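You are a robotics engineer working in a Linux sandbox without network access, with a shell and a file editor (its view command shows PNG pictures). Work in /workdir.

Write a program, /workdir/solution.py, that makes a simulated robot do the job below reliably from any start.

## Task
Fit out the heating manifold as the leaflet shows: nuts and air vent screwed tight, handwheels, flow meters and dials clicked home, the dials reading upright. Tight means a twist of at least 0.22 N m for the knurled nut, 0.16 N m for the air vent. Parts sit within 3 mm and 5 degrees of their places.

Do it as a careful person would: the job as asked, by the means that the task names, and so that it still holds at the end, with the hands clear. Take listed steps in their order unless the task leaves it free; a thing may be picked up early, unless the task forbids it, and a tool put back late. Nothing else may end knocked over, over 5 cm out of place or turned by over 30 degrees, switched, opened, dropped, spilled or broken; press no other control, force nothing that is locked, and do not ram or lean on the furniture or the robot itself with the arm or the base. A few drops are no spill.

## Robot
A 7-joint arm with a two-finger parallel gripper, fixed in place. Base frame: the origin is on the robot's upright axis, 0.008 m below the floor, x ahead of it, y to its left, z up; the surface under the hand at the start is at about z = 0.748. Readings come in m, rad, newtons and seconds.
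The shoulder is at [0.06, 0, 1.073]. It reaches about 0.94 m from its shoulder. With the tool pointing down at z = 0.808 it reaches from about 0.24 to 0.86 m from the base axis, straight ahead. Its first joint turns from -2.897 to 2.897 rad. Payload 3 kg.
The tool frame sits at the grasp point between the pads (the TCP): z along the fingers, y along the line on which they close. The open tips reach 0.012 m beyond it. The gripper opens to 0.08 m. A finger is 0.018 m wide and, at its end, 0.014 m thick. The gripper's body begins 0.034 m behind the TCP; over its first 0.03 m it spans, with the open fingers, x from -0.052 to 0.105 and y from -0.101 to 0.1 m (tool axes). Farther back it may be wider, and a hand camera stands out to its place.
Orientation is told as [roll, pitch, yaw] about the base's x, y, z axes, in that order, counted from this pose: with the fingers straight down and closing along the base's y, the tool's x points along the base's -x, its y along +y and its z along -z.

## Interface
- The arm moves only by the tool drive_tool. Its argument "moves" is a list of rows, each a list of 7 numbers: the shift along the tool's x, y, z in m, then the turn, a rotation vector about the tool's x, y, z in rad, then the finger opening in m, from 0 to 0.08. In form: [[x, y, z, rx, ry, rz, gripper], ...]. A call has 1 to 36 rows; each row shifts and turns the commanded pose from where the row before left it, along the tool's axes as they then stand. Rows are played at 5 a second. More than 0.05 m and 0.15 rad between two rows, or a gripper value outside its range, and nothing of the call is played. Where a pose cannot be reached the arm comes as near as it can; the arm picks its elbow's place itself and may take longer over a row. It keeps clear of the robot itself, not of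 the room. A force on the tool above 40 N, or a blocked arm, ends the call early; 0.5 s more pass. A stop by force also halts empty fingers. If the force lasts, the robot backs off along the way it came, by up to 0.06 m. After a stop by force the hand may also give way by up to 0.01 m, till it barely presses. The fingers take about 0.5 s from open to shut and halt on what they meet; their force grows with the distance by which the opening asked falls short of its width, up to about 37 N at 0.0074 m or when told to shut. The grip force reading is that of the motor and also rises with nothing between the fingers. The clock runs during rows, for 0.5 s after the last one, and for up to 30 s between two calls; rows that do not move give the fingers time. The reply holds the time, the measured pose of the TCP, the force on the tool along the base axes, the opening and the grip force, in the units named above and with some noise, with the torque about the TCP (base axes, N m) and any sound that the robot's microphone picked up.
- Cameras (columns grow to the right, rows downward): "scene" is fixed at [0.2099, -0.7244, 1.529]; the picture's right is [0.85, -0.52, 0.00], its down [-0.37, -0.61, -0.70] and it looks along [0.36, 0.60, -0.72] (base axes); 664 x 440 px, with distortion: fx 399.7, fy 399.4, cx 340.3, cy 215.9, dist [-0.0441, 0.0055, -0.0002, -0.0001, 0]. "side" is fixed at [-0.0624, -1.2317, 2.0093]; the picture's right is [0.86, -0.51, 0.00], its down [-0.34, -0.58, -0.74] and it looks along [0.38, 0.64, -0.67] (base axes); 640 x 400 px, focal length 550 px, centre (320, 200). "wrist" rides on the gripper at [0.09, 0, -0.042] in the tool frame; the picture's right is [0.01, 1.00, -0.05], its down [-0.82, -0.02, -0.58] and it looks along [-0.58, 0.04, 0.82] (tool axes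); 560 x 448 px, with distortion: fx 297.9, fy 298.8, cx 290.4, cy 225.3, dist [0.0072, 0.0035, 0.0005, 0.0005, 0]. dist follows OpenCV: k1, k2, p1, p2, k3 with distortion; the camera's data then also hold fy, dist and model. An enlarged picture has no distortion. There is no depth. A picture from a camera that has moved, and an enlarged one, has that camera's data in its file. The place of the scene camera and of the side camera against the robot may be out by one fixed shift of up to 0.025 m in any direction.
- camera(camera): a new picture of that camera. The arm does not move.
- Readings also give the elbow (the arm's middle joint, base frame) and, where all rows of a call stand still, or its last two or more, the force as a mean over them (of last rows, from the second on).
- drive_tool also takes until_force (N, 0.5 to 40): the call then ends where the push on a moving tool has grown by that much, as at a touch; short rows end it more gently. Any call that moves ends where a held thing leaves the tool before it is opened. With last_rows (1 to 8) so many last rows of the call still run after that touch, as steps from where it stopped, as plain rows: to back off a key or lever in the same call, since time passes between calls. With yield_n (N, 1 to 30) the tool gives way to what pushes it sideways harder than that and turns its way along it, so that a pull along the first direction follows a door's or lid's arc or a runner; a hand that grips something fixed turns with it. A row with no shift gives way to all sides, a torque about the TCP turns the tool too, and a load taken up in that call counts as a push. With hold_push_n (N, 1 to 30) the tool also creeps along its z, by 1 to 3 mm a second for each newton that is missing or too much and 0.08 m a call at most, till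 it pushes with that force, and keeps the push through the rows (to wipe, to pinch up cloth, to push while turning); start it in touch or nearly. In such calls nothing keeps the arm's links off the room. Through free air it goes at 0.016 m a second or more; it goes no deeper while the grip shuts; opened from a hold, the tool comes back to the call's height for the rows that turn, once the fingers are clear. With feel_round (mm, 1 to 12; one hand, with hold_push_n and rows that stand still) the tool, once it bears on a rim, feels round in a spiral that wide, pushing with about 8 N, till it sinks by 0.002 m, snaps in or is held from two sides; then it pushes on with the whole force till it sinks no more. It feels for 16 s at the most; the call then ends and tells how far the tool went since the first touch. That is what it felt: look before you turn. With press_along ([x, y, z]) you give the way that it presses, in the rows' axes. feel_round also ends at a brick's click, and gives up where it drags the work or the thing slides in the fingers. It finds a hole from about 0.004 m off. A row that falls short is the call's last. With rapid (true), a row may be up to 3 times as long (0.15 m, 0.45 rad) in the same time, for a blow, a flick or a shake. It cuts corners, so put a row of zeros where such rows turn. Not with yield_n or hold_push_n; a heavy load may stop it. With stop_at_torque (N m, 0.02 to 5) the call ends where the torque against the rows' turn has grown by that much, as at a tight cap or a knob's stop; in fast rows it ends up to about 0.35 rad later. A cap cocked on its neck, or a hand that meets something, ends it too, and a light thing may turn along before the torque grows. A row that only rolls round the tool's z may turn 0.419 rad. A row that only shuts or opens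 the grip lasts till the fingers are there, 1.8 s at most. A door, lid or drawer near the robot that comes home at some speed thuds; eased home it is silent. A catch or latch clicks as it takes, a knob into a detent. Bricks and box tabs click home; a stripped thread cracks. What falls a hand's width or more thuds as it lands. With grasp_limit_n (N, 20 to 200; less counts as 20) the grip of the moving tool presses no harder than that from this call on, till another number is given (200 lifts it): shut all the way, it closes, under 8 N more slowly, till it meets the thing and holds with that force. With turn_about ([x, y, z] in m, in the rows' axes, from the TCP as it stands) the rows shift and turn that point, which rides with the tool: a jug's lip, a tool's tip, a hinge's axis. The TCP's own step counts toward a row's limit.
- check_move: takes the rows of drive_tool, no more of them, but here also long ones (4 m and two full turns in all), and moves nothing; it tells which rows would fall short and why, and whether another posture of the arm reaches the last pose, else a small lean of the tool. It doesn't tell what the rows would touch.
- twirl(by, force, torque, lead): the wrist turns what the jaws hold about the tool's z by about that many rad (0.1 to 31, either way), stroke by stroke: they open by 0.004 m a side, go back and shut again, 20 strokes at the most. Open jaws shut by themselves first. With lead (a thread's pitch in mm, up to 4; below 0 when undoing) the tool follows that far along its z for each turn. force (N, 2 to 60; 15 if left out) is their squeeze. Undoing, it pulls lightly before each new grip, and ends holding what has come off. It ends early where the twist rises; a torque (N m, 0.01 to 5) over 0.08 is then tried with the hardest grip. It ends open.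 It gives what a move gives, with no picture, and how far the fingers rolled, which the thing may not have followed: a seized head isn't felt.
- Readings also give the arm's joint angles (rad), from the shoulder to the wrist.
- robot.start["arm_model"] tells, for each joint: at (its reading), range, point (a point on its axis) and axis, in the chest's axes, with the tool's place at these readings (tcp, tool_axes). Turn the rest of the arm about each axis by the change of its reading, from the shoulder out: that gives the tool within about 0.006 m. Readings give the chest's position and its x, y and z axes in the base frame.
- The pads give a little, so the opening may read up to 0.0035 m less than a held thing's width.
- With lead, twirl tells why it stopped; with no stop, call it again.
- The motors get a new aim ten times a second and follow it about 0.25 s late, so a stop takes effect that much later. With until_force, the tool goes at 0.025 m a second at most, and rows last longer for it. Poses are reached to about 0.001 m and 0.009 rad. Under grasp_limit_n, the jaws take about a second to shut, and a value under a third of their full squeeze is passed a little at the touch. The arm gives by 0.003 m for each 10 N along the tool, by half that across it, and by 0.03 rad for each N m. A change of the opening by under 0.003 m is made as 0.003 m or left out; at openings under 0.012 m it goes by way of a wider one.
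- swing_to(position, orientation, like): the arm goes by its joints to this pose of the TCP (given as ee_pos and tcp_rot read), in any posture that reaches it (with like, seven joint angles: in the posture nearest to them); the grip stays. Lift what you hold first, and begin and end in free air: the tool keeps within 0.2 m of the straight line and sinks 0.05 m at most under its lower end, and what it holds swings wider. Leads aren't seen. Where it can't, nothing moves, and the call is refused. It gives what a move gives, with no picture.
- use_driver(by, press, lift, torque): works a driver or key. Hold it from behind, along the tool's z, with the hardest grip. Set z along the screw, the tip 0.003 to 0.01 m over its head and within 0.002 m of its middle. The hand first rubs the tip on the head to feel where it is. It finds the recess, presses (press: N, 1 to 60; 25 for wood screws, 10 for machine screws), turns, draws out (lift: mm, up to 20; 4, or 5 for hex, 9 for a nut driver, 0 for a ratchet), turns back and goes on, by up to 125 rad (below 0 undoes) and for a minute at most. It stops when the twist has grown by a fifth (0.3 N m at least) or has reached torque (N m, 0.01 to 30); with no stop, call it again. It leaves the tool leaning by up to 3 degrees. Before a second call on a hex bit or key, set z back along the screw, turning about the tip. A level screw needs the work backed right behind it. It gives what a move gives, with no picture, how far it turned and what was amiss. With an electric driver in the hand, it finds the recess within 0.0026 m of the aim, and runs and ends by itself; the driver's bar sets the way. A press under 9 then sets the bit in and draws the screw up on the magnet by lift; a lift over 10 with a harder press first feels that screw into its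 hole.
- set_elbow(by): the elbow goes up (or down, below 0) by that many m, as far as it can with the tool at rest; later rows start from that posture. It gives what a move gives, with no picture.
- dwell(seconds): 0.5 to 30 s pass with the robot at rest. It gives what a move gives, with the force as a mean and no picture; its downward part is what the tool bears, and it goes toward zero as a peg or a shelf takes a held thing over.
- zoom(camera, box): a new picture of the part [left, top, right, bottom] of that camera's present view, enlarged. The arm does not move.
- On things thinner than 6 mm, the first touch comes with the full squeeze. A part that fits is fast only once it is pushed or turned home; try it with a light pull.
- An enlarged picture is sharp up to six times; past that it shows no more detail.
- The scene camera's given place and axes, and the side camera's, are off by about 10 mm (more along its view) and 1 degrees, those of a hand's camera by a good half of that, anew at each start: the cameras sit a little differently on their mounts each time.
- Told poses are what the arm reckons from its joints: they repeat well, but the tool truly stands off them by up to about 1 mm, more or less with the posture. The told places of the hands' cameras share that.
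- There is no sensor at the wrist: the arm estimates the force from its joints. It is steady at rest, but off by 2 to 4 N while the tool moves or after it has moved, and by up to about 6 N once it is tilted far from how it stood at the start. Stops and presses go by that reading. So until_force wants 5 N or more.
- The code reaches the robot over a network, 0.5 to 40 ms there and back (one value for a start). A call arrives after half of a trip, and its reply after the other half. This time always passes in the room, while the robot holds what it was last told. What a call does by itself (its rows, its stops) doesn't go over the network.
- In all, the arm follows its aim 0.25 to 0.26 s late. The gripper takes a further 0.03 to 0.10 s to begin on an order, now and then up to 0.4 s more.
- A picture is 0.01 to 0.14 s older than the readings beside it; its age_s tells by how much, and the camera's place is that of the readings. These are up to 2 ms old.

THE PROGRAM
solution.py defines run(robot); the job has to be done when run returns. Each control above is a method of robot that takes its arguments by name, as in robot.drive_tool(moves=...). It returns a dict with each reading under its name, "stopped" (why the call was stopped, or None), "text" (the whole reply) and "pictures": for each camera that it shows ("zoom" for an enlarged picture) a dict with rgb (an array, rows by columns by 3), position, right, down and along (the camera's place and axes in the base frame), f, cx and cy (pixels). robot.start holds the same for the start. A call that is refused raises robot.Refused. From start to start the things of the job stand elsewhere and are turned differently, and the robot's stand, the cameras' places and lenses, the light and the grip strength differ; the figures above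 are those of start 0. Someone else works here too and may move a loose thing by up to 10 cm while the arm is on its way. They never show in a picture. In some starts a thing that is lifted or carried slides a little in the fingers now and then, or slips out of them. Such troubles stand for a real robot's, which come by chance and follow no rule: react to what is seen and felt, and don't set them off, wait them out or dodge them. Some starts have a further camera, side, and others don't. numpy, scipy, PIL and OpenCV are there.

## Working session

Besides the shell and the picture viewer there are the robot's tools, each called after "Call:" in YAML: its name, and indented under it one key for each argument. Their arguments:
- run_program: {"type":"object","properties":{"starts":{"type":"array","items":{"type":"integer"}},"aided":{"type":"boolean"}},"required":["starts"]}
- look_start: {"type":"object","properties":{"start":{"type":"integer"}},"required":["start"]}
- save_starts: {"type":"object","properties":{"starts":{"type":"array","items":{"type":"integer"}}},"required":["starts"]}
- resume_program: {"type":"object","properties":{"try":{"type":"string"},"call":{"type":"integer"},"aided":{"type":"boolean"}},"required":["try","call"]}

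Start 0 reads:
t: 0.0
ee_pos: [0.4745, 0.1125, 1.0521]
tcp_rot: [0.0, 0.0, 0.0]
force: [0.0, 0.0, 0.0]
moment: [0.0, 0.0, 0.0]
opening: 0.08
grasp_force: 0.0
joint angles: [0.628, -0.354, -0.347, 2.477, -0.14, 1.005, 0.377]
elbow: [0.0471, -0.0439, 1.396]
chest position: [-0.0, 0.0001, 1.073]
chest axes: [[1.0, 0.0, 0.0], [0.0, 1.0, 0.0], [0.0, 0.0, 1.0]]
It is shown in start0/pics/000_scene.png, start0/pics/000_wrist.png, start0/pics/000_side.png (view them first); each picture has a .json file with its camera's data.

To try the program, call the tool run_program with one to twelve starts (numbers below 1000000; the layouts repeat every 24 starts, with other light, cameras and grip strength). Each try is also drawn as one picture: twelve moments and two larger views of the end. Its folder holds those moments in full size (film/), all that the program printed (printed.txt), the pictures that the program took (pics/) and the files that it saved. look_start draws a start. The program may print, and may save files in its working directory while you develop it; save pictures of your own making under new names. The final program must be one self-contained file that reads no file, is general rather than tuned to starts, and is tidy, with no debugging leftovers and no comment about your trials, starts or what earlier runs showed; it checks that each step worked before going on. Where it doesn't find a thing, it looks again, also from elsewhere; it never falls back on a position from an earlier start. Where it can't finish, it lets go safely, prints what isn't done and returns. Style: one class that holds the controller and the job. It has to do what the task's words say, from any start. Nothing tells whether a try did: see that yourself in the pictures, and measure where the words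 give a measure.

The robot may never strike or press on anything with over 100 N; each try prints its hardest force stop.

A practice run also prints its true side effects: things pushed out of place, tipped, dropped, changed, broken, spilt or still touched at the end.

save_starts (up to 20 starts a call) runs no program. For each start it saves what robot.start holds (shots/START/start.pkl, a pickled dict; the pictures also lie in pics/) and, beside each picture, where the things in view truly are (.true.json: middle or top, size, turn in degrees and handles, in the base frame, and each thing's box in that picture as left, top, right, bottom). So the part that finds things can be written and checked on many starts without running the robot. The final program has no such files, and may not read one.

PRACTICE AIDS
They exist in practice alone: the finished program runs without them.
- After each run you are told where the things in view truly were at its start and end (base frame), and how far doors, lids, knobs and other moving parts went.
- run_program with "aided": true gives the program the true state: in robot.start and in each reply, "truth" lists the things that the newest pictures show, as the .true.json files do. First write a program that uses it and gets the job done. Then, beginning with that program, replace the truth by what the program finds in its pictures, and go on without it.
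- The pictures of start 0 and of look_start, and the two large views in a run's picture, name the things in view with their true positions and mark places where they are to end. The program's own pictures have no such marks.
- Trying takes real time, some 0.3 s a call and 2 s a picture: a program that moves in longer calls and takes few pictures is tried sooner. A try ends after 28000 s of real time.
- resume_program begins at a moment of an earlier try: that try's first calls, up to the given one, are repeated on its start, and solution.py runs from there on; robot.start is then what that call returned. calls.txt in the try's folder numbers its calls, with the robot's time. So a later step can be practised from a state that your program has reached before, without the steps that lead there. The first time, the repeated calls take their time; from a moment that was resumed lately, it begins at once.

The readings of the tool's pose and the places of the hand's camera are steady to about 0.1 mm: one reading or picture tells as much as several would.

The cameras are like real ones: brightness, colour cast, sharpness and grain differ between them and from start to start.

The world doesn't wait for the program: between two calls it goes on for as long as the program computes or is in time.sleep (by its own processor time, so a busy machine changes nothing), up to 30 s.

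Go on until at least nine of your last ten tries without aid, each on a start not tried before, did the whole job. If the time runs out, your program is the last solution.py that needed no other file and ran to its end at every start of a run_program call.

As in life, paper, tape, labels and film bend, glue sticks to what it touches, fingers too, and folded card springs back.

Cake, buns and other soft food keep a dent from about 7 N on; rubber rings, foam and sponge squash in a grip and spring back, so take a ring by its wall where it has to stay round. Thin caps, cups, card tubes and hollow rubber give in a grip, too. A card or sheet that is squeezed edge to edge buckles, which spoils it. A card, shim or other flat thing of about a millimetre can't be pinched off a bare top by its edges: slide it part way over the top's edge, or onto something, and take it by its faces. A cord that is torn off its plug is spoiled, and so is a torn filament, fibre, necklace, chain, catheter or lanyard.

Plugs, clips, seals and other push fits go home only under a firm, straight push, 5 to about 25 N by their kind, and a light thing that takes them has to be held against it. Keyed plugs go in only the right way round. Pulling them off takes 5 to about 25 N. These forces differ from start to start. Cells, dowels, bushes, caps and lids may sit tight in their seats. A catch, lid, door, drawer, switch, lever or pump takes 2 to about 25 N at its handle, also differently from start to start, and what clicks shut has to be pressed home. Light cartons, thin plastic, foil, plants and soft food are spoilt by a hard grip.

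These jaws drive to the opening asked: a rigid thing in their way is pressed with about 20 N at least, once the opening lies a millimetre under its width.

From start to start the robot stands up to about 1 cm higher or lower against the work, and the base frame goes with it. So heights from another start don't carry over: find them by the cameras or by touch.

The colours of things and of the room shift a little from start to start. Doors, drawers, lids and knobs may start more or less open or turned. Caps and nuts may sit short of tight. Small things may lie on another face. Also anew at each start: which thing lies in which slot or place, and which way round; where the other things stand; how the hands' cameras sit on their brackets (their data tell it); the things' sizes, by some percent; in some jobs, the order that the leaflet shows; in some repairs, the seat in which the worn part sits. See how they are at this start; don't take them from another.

```bash
cd /workdir; ls -laR . | head -50; cat start0/pics/*.json; nproc; free -g; python3 -V; pip list 2>/dev/null
```

```text
.:
total 16
drwxr-xr-x  4 agent agent 4096 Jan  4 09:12 .
drwxr-xr-x 22 root  root  4096 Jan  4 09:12 ..
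drwxr-xr-x  2 agent agent 4096 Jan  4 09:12 pics
drwxr-xr-x  3 agent agent 4096 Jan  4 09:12 start0

./pics:
total 8
drwxr-xr-x 2 agent agent 4096 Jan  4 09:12 .
drwxr-xr-x 4 agent agent 4096 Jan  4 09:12 ..

./start0:
total 12
drwxr-xr-x 3 agent agent 4096 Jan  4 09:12 .
drwxr-xr-x 4 agent agent 4096 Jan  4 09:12 ..
drwxr-xr-x 2 agent agent 4096 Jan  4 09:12 pics

./start0/pics:
total 1148
drwxr-xr-x 2 agent agent   4096 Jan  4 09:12 .
drwxr-xr-x 3 agent agent   4096 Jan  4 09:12 ..
-rw-r--r-- 1 agent agent    276 Jan  1  1970 000_scene.json
-rw-r--r-- 1 agent agent 425319 Jan  1  1970 000_scene.png
-rw-r--r-- 1 agent agent    200 Jan  1  1970 000_side.json
-rw-r--r-- 1 agent agent 396719 Jan  1  1970 000_side.png
-rw-r--r-- 1 agent agent    276 Jan  1  1970 000_wrist.json
-rw-r--r-- 1 agent agent 331288 Jan  1  1970 000_wrist.png
{"position": [0.2099, -0.7244, 1.529], "right": [0.8546, -0.5194, 0.0], "down": [-0.3724, -0.6127, -0.6971], "along": [0.362, 0.5957, -0.717], "f": 399.7, "cx": 340.3, "cy": 215.9, "fy": 399.4, "dist": [-0.0441, 0.0055, -0.0002, -0.0001, 0], "model": "radial", "age_s": 0.093}{"position": [-0.0624, -1.2317, 2.0093], "right": [0.8622, -0.5066, 0.0], "down": [-0.3389, -0.5769, -0.7432], "along": [0.3765, 0.6408, -0.6691], "f": 549.5, "cx": 320.0, "cy": 200.0, "age_s": 0.089}{"position": [0.3856, 0.1129, 1.0947], "right": [-0.0082, 0.9989, 0.0475], "down": [0.8177, -0.0207, 0.5752], "along": [0.5755, 0.0436, -0.8166], "f": 297.9, "cx": 290.4, "cy": 225.3, "fy": 298.8, "dist": [0.0072, 0.0035, 0.0005, 0.0005, 0], "model": "radial", "age_s": 0.088}2
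               total        used        free      shared  buff/cache   available
Mem:               3           0           3           0           0           3
Swap:              0           0           0
Python 3.13.15
```

View /workdir/start0/pics/000_scene.png

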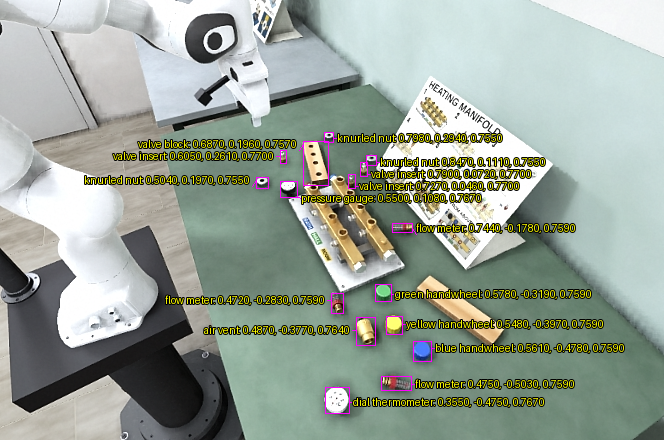

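View /workdir/start0/pics/000_wrist.png

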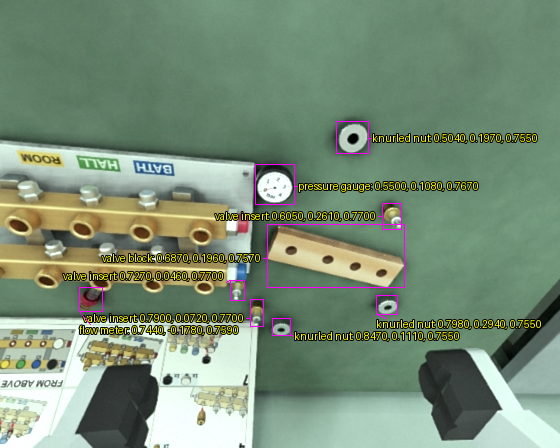

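View /workdir/start0/pics/000_side.png

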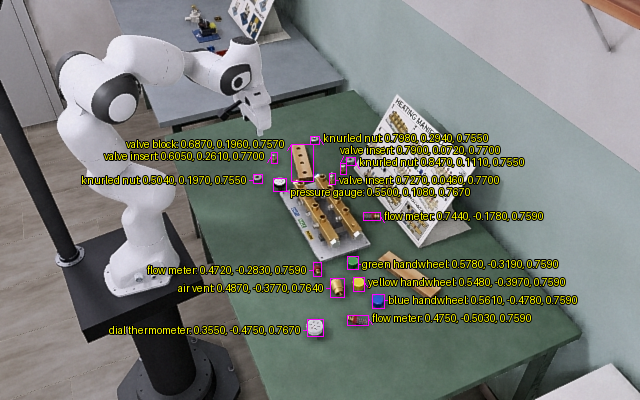

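Call:
save_starts:
  starts: [0,1,2,3,4,5,6,7,8,9,10,11]

```text
shots/0: start.pkl, pics/000_scene.true.json, pics/000_wrist.true.json, pics/000_side.true.json
shots/1: start.pkl, pics/000_scene.true.json, pics/000_wrist.true.json, pics/000_side.true.json
shots/2: start.pkl, pics/000_scene.true.json, pics/000_wrist.true.json, pics/000_side.true.json
shots/3: start.pkl, pics/000_scene.true.json, pics/000_wrist.true.json, pics/000_side.true.json
shots/4: start.pkl, pics/000_scene.true.json, pics/000_wrist.true.json, pics/000_side.true.json
shots/5: start.pkl, pics/000_scene.true.json, pics/000_wrist.true.json, pics/000_side.true.json
shots/6: start.pkl, pics/000_scene.true.json, pics/000_wrist.true.json, pics/000_side.true.json
shots/7: start.pkl, pics/000_scene.true.json, pics/000_wrist.true.json, pics/000_side.true.json
shots/8: start.pkl, pics/000_scene.true.json, pics/000_wrist.true.json, pics/000_side.true.json
shots/9: start.pkl, pics/000_scene.true.json, pics/000_wrist.true.json, pics/000_side.true.json
shots/10: start.pkl, pics/000_scene.true.json, pics/000_wrist.true.json, pics/000_side.true.json
shots/11: start.pkl, pics/000_scene.true.json, pics/000_wrist.true.json, pics/000_side.true.json
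```

```bash
cd /workdir; ls -R shots | head -30; cat shots/0/pics/*scene.true.json; python3 -c "
import numpy, scipy, cv2, PIL; print(numpy.__version__, scipy.__version__, cv2.__version__, PIL.__version__)
import pickle
d=pickle.load(open('shots/0/start.pkl','rb'))
for k,v in d.items():
    if k!='pictures': print(k, v)
    else:
        for c,p in v.items(): print(c,{a:(b if a!='rgb' else b.shape) for a,b in p.items()})
"; python3 -c "import torch"; python3 -c "import sklearn"; python3 -c "import matplotlib"; python3 -c "import numba"; which gcc g++ cc
```

```text
shots:
0
1
10
11
2
3
4
5
6
7
8
9

shots/0:
pics
start.pkl

shots/0/pics:
000_scene.json
000_scene.png
000_scene.true.json
000_side.json
000_side.png
000_side.true.json
000_wrist.json
000_wrist.png
000_wrist.true.json

shots/1:
{"time_s": 0.0, "things": [{"name": "valve insert", "centre": [0.727, 0.046, 0.77], "size": [0.021, 0.021, 0.046], "yaw": -150.0, "tilt": 0, "foot_top_z": [0.748, 0.793], "box": [348, 174, 355, 188]}, {"name": "valve insert", "centre": [0.79, 0.072, 0.77], "size": [0.021, 0.021, 0.046], "yaw": 141.0, "tilt": 0, "foot_top_z": [0.748, 0.793], "box": [360, 162, 367, 176]}, {"name": "valve insert", "centre": [0.605, 0.261, 0.77], "size": [0.021, 0.021, 0.046], "yaw": 123.0, "tilt": 0, "foot_top_z": [0.748, 0.793], "box": [280, 150, 286, 163]}, {"name": "knurled nut", "centre": [0.798, 0.294, 0.755], "size": [0.032, 0.032, 0.015], "yaw": 23.0, "tilt": 0, "foot_top_z": [0.748, 0.763], "box": [324, 132, 333, 142]}, {"name": "knurled nut", "centre": [0.504, 0.197, 0.755], "size": [0.032, 0.032, 0.015], "yaw": 8.0, "tilt": 0, "foot_top_z": [0.748, 0.763], "box": [256, 177, 268, 188]}, {"name": "knurled nut", "centre": [0.847, 0.111, 0.755], "size": [0.032, 0.032, 0.015], "yaw": 170.0, "tilt": 0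, "foot_top_z": [0.748, 0.763], "box": [366, 155, 376, 165]}, {"name": "blue handwheel", "centre": [0.561, -0.478, 0.759], "size": [0.034, 0.034, 0.022], "yaw": -93.0, "tilt": 0, "foot_top_z": [0.748, 0.77], "box": [413, 341, 431, 361]}, {"name": "green handwheel", "centre": [0.578, -0.319, 0.759], "size": [0.034, 0.034, 0.022], "yaw": -96.0, "tilt": 0, "foot_top_z": [0.748, 0.77], "box": [375, 284, 391, 301]}, {"name": "yellow handwheel", "centre": [0.548, -0.397, 0.759], "size": [0.034, 0.034, 0.022], "yaw": -95.0, "tilt": 0, "foot_top_z": [0.748, 0.77], "box": [386, 316, 402, 334]}, {"name": "flow meter", "centre": [0.472, -0.283, 0.759], "size": [0.024, 0.024, 0.056], "yaw": 150.0, "tilt": 99, "foot_top_z": [0.738, 0.78], "box": [331, 293, 343, 313]}, {"name": "flow meter", "centre": [0.744, -0.178, 0.759], "size": [0.024, 0.024, 0.056], "yaw": 139.0, "tilt": 99, "foot_top_z": [0.743, 0.775], "box": [392, 223, 412, 232]}, {"name": "flow meter", "centre": [0.475, -0.503, 0.759], "size": [0.024, 0.024, 0.056], "yaw": 11.0, "tilt": 99, "foot_top_z": [0.741, 0.778], "box": [381, 376, 411, 390]}, {"name": "pressure gauge", "centre": [0.55, 0.108, 0.767], "size": [0.044, 0.044, 0.04], "yaw": 68.0, "tilt": 0, "foot_top_z": [0.748, 0.787], "box": [280, 181, 297, 197]}, {"name": "dial thermometer", "centre": [0.355, -0.475, 0.767], "size": [0.044, 0.044, 0.04], "yaw": -15.0, "tilt": 0, "foot_top_z": [0.748, 0.787], "box": [325, 387, 349, 413]}, {"name": "air vent", "centre": [0.487, -0.377, 0.764], "size": [0.032, 0.032, 0.055], "yaw": -106.0, "tilt": 90, "foot_top_z": [0.748, 0.78], "box": [356, 317, 375, 345]}, {"name": "valve block", "centre": [0.687, 0.196, 0.757], "size": [0.2, 0.05, 0.018], "yaw": -110.0, "tilt": 0, "foot_top_z": [0.748, 0.766], "box": [303, 141, 328, 185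]}]}2.3.5 1.16.1 4.12.0 12.3.0
stopped None
text t: 0.0
ee_pos: [0.4745, 0.1125, 1.0521]
tcp_rot: [0.0, 0.0, 0.0]
force: [0.0, 0.0, 0.0]
moment: [0.0, 0.0, 0.0]
opening: 0.08
grasp_force: 0.0
joint angles: [0.628, -0.354, -0.347, 2.477, -0.14, 1.005, 0.377]
elbow: [0.0471, -0.0439, 1.396]
chest position: [-0.0, 0.0001, 1.073]
chest axes: [[1.0, 0.0, 0.0], [0.0, 1.0, 0.0], [0.0, 0.0, 1.0]]
t 0.0
ee_pos [0.4745, 0.1125, 1.0521]
tcp_rot [0.0, 0.0, 0.0]
force [0.0, 0.0, 0.0]
moment [0.0, 0.0, 0.0]
opening 0.08
grasp_force 0.0
joint angles [0.628, -0.354, -0.347, 2.477, -0.14, 1.005, 0.377]
elbow [0.0471, -0.0439, 1.396]
chest position [-0.0, 0.0001, 1.073]
chest axes [[1.0, 0.0, 0.0], [0.0, 1.0, 0.0], [0.0, 0.0, 1.0]]
scene {'position': array([ 0.2099, -0.7244,  1.529 ]), 'right': array([ 0.8546, -0.5194,  0.    ]), 'down': array([-0.3724, -0.6127, -0.6971]), 'along': array([ 0.362 ,  0.5957, -0.717 ]), 'f': 399.7, 'cx': 340.3, 'cy': 215.9, 'fy': 399.4, 'dist': array([-0.0441,  0.0055, -0.0002, -0.0001,  0.    ]), 'model': 'radial', 'age_s': 0.093, 'rgb': (440, 664, 3)}
wrist {'position': array([0.3856, 0.1129, 1.0947]), 'right': array([-0.0082,  0.9989,  0.0475]), 'down': array([ 0.8177, -0.0207,  0.5752]), 'along': array([ 0.5755,  0.0436, -0.8166]), 'f': 297.9, 'cx': 290.4, 'cy': 225.3, 'fy': 298.8, 'dist': array([0.0072, 0.0035, 0.0005, 0.0005, 0.    ]), 'model': 'radial', 'age_s': 0.088, 'rgb': (448, 560, 3)}
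side {'position': array([-0.0624, -1.2317,  2.0093]), 'right': array([ 0.8622, -0.5066,  0.    ]), 'down': array([-0.3389, -0.5769, -0.7432]), 'along': array([ 0.3765,  0.6408, -0.6691]), 'f': 549.5, 'cx': 320.0, 'cy': 200.0, 'age_s': 0.089, 'rgb': (400, 640, 3)}
arm_model {'at': [0.62797, -0.35413, -0.3468, 2.47627, -0.13998, 1.00514, 0.37682], 'range': [[-2.86234, 2.86234], [-1.72788, 1.72788], [-2.86234, 2.86234], [0.10472, 3.03687], [-2.86234, 2.86234], [-0.57596, 3.12414], [-3.64774, 2.07694]], 'point': [[0.06, 0.0, 0.0], [0.06, 0.0, 0.0], [-0.0287, -0.0644, 0.2964], [0.0467, -0.0443, 0.3233], [0.393, 0.0803, 0.1862], [0.393, 0.0803, 0.1862], [0.4748, 0.1127, 0.0792]], 'axis': [[0.0, 0.0, 1.0], [-0.5875, 0.8092, 0.0], [-0.2807, -0.2038, 0.9379], [-0.2946, 0.9483, 0.1179], [0.7847, 0.3105, -0.5365], [-0.3678, 0.9299, 0.0001], [-0.0007, -0.0001, -1.0]], 'slides': [False, False, False, False, False, False, False], 'tcp': [0.4747, 0.1126, -0.0209], 'tool_axes': [[-1.0, 0.0002, 0.0007], [0.0002, 1.0, -0.0001], [-0.0007, -0.0001, -1.0]]}Traceback (most recent call last):
  File "<string>", line 1, in <module>
    import torch
ModuleNotFoundError: No module named 'torch'
Traceback (most recent call last):
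  File "<string>", line 1, in <module>
    import sklearn
ModuleNotFoundError: No module named 'sklearn'
Traceback (most recent call last):
  File "<string>", line 1, in <module>
    import matplotlib
ModuleNotFoundError: No module named 'matplotlib'
Traceback (most recent call last):
  File "<string>", line 1, in <module>
    import numba
ModuleNotFoundError: No module named 'numba'
which: no gcc in (/usr/local/sbin:/usr/local/bin:/usr/sbin:/usr/bin:/sbin:/bin)
which: no g++ in (/usr/local/sbin:/usr/local/bin:/usr/sbin:/usr/bin:/sbin:/bin)
which: no cc in (/usr/local/sbin:/usr/local/bin:/usr/sbin:/usr/bin:/sbin:/bin)
```

```bash
cd /workdir; mkdir -p tmp; cat > mont.py <<'E'
import sys, cv2, numpy as np
def mont(files,out,cols=2,scale=1.0):
    ims=[cv2.imread(f) if isinstance(f,str) else f for f in files]
    ims=[cv2.resize(i,None,fx=scale,fy=scale,interpolation=cv2.INTER_AREA if scale<1 else cv2.INTER_CUBIC) for i in ims]
    h=max(i.shape[0] for i in ims); w=max(i.shape[1] for i in ims)
    rows=(len(ims)+cols-1)//cols
    M=np.zeros((rows*h,cols*w,3),np.uint8)
    for k,i in enumerate(ims):
        M[k//cols*h:k//cols*h+i.shape[0],k%cols*w:k%cols*w+i.shape[1]]=i
        if isinstance(files[k],str): cv2.putText(M,'/'.join(files[k].split('/')[-3:]),(k%cols*w+3,k//cols*h+12),0,0.4,(255,0,255),1)
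    cv2.imwrite(out,M)
if __name__=='__main__':
    mont(sys.argv[4:],sys.argv[1],int(sys.argv[2]),float(sys.argv[3]))
E
python3 mont.py tmp/a.png 3 1 shots/{0,1,2,3,4,5}/pics/000_scene.png;python3 mont.py tmp/b.png 3 1 shots/{6,7,8,9,10,11}/pics/000_scene.png
cat > solution.py <<'E'
def run(robot):
    r=robot.zoom(camera="scene",box=[380,65,560,275]); print(r['text']); print({k:v for k,v in r['pictures']['zoom'].items() if k!='rgb'}, r['pictures']['zoom']['rgb'].shape)
    for b in ([390,70,500,170],[450,110,560,210],[380,140,490,230],[420,180,530,275],[285,165,410,300],[320,270,440,420],[245,120,385,205]):
        r=robot.zoom(camera="scene",box=b)
    r=robot.zoom(camera="wrist",box=[0,140,260,320])
    r=robot.zoom(camera="wrist",box=[130,160,270,310])
    r=robot.zoom(camera="wrist",box=[230,140,320,220])
    r=robot.zoom(camera="wrist",box=[350,180,440,250])
    print(r.keys(), r['text']); print({k:v for k,v in r['pictures']['zoom'].items() if k!='rgb'}, r['pictures']['zoom']['rgb'].shape)
    print([a for a in dir(robot) if not a.startswith('_')])
E
```

```text
(no output)
```

View /workdir/tmp/a.png

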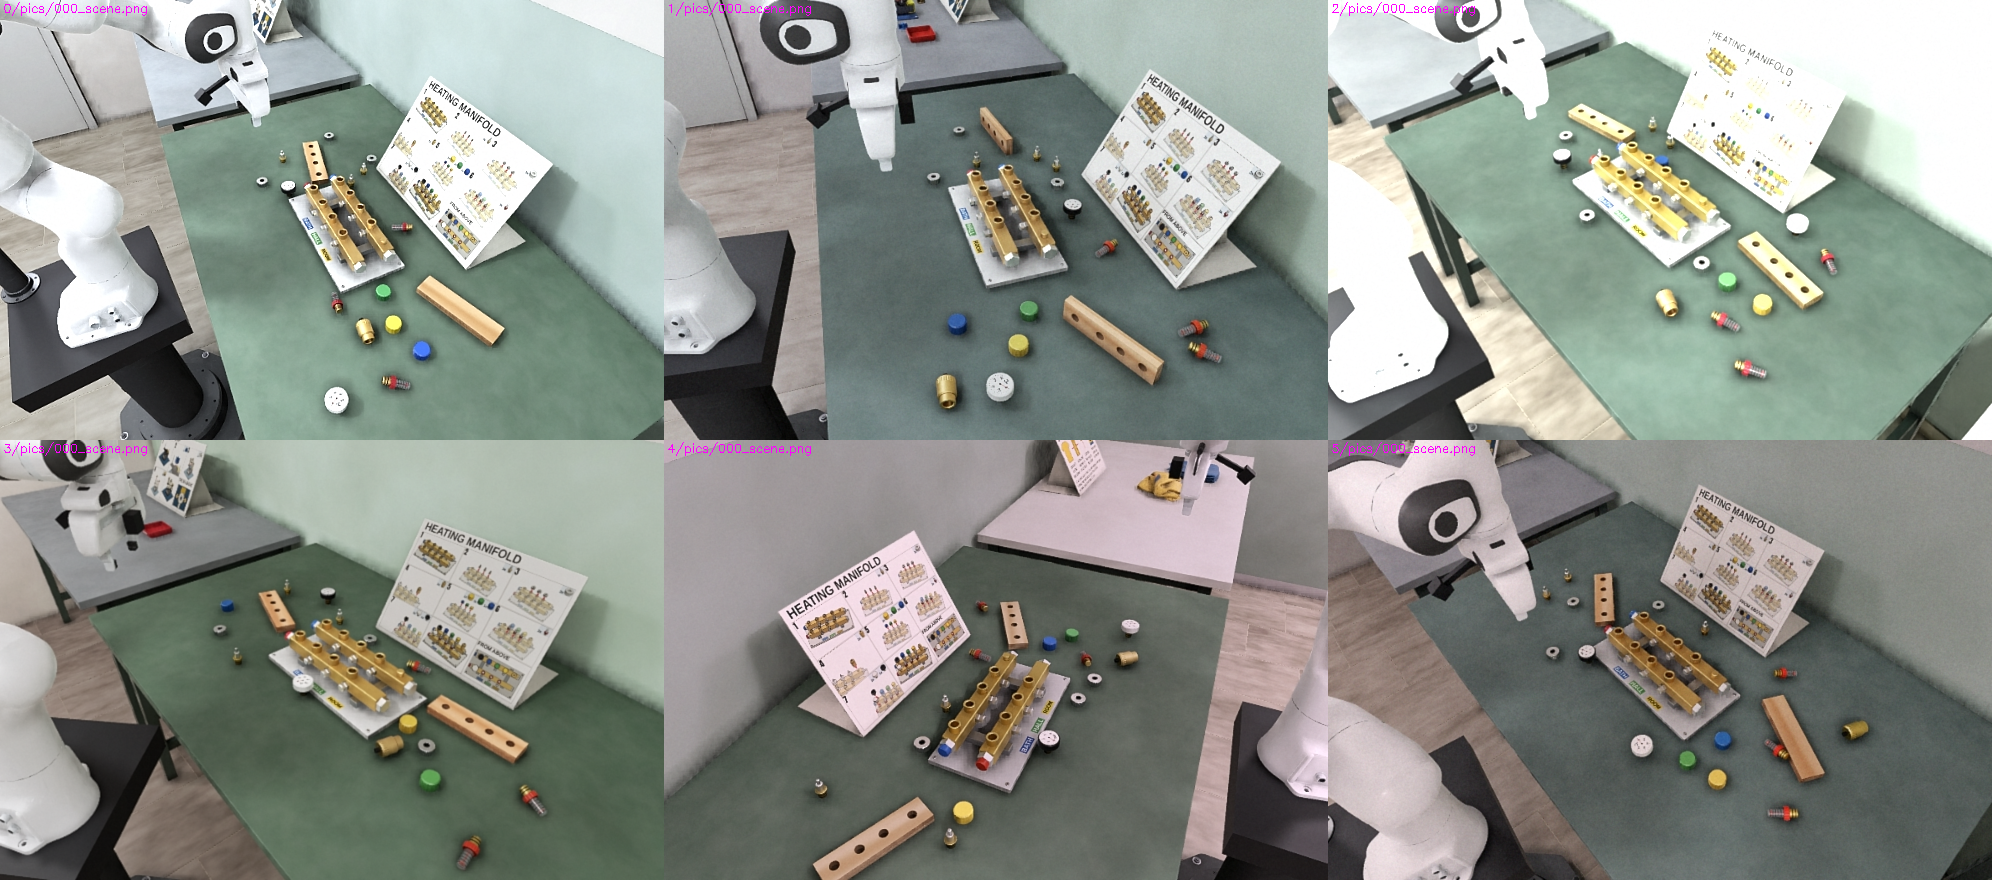

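View /workdir/tmp/b.png

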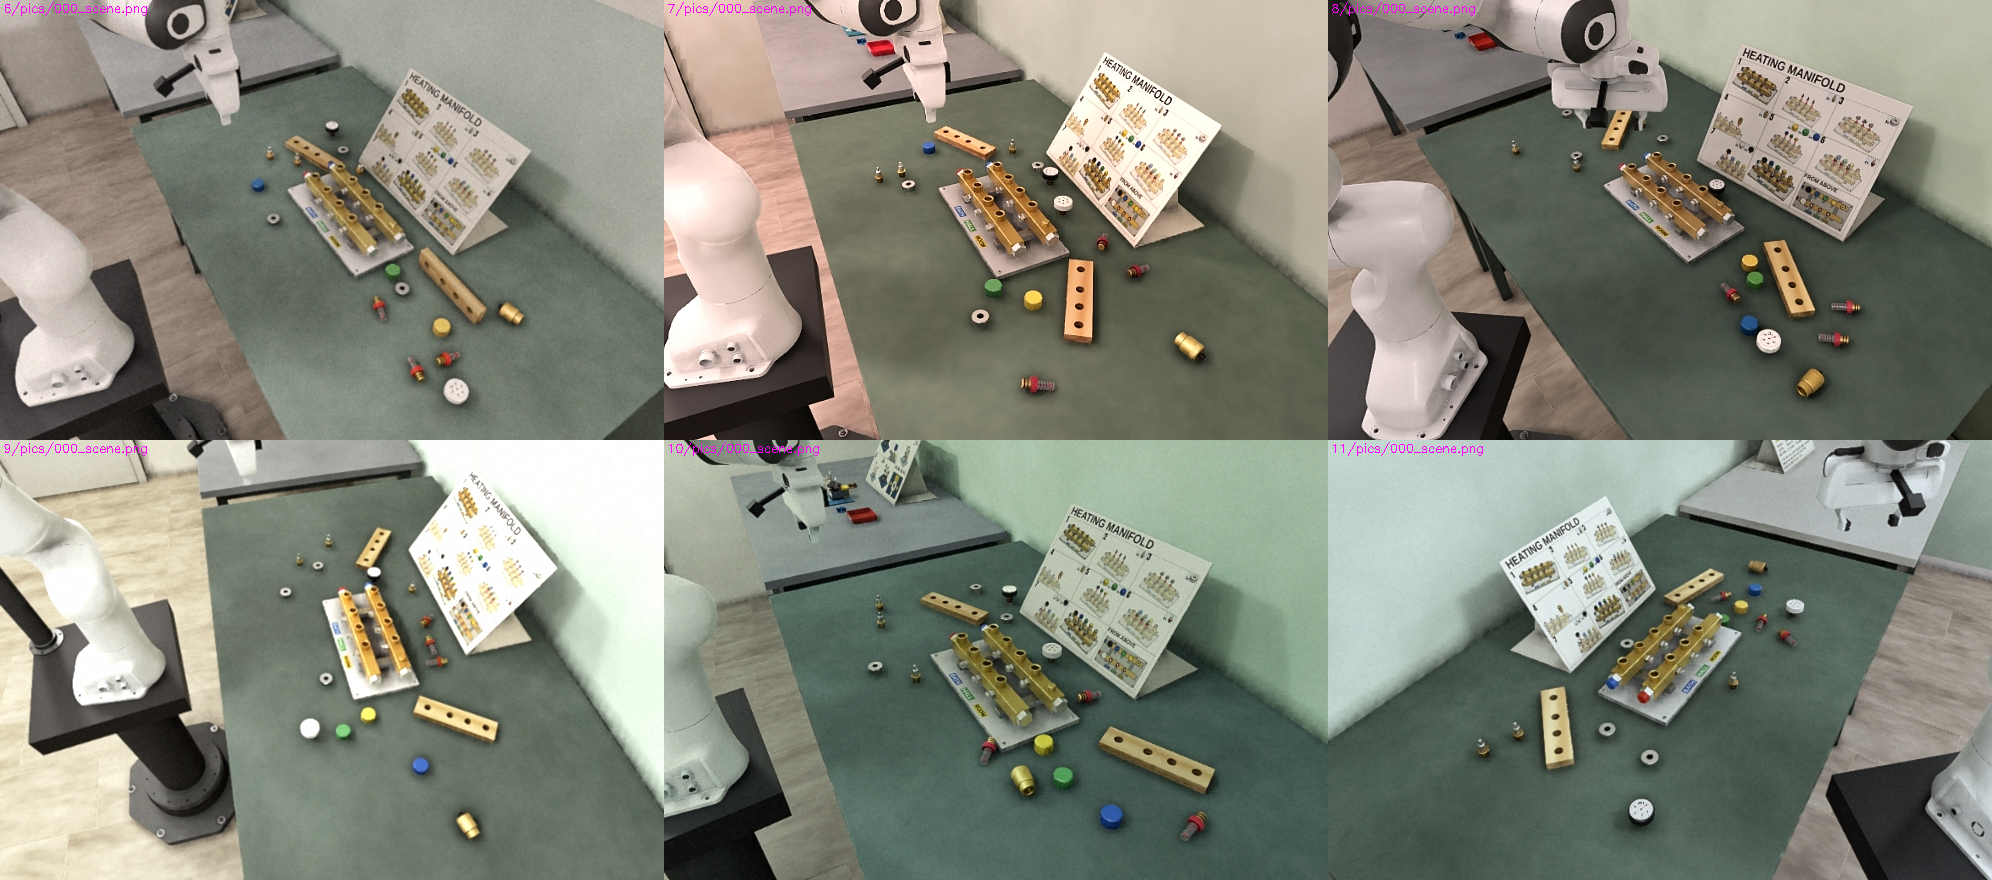

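Call:
run_program:
  starts: [0]

```text
start 0: the program ran to its end; ended at 1 s after 12 calls; force stops 0; side effects: none; picture: runs/002_start0/film.png
truly, at the start (base frame, m): valve insert middle [0.727, 0.046, 0.77], turned -150.0 degrees; valve insert middle [0.79, 0.072, 0.77], turned 141.0 degrees; valve insert middle [0.605, 0.261, 0.77], turned 123.0 degrees; knurled nut middle [0.798, 0.294, 0.755], turned 23.0 degrees; knurled nut middle [0.504, 0.197, 0.755], turned 8.0 degrees; knurled nut middle [0.847, 0.111, 0.755], turned 170.0 degrees; blue handwheel middle [0.561, -0.478, 0.759], turned -93.0 degrees; green handwheel middle [0.578, -0.319, 0.759], turned -96.0 degrees; yellow handwheel middle [0.548, -0.397, 0.759], turned -95.0 degrees; flow meter middle [0.472, -0.283, 0.759], turned 150.0 degrees; flow meter middle [0.744, -0.178, 0.759], turned 139.0 degrees; flow meter middle [0.475, -0.503, 0.759], turned 11.0 degrees; pressure gauge middle [0.55, 0.108, 0.767], turned 68.0 degrees; dial thermometer middle [0.355, -0.475, 0.767], turned -15.0 degrees; air vent middle [0.487, -0.377, 0.764], turned -106.0 degrees; valve block middle [0.687, 0.196, 0.757], turned -110.0 degrees
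truly, at the end (base frame, m): valve insert middle [0.727, 0.046, 0.77], turned -150.0 degrees; valve insert middle [0.79, 0.072, 0.77], turned 141.0 degrees; valve insert middle [0.605, 0.261, 0.77], turned 123.0 degrees; knurled nut middle [0.798, 0.294, 0.755], turned 23.0 degrees; knurled nut middle [0.504, 0.197, 0.755], turned 8.0 degrees; knurled nut middle [0.847, 0.111, 0.755], turned 170.0 degrees; blue handwheel middle [0.561, -0.478, 0.759], turned -93.0 degrees; green handwheel middle [0.578, -0.319, 0.759], turned -96.0 degrees; yellow handwheel middle [0.548, -0.397, 0.759], turned -95.0 degrees; flow meter middle [0.472, -0.283, 0.759], turned 150.0 degrees; flow meter middle [0.744, -0.178, 0.759], turned 139.0 degrees; flow meter middle [0.475, -0.503, 0.759], turned 11.0 degrees; pressure gauge middle [0.55, 0.108, 0.767], turned 68.0 degrees; dial thermometer middle [0.355, -0.475, 0.767], turned -15.0 degrees; air vent middle [0.487, -0.377, 0.764], turned -106.0 degrees; valve block middle [0.687, 0.196, 0.757], turned -110.0 degrees
2.06 times; it has an f, cx and cy of its own
{'position': array([ 0.2099, -0.7244,  1.529 ]), 'right': array([ 0.8546, -0.5194,  0.    ]), 'down': array([-0.3724, -0.6127, -0.6971]), 'along': array([ 0.362 ,  0.5957, -0.717 ]), 'f': 823.2, 'cx': 60.2, 'cy': 316.9, 'age_s': 0.066} (441, 664, 3)
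dict_keys(['stopped', 'text', '6.25 times; it has an f, cx and cy of its own', 'pictures']) 6.25 times; it has an f, cx and cy of its own
{'position': array([0.3855, 0.1129, 1.0947]), 'right': array([-0.0083,  0.9989,  0.0475]), 'down': array([ 0.8177, -0.0207,  0.5752]), 'along': array([ 0.5755,  0.0437, -0.8166]), 'f': 1863.0, 'cx': -372.8, 'cy': 286.8, 'age_s': 0.067} (445, 560, 3)
['Refused', 'start']
```

```bash
cd /workdir; ls runs runs/002_start0 runs/002_start0/pics; cat runs/002_start0/calls.txt; python3 mont.py tmp/a.png 2 1.4 runs/002_start0/pics/00{2,3,4,5}_zoom*.png; python3 mont.py tmp/b.png 3 1 runs/002_start0/pics/0{06,07,08,09,10,11,12}_zoom*.png
```

```text
runs:
002_start0

runs/002_start0:
calls.txt
film
film.png
pics
printed.txt
solution.py

runs/002_start0/pics:
000_scene.json
000_scene.png
000_side.json
000_side.png
000_wrist.json
000_wrist.png
001_zoom.json
001_zoom.png
002_zoom.json
002_zoom.png
003_zoom.json
003_zoom.png
004_zoom.json
004_zoom.png
005_zoom.json
005_zoom.png
006_zoom.json
006_zoom.png
007_zoom.json
007_zoom.png
008_zoom.json
008_zoom.png
009_zoom.json
009_zoom.png
010_zoom.json
010_zoom.png
011_zoom.json
011_zoom.png
012_zoom.json
012_zoom.png
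1 0.0 s zoom
2 0.1 s zoom
3 0.1 s zoom
4 0.2 s zoom
5 0.2 s zoom
6 0.2 s zoom
7 0.3 s zoom
8 0.3 s zoom
9 0.4 s zoom
10 0.4 s zoom
11 0.5 s zoom
12 0.5 s zoom
```

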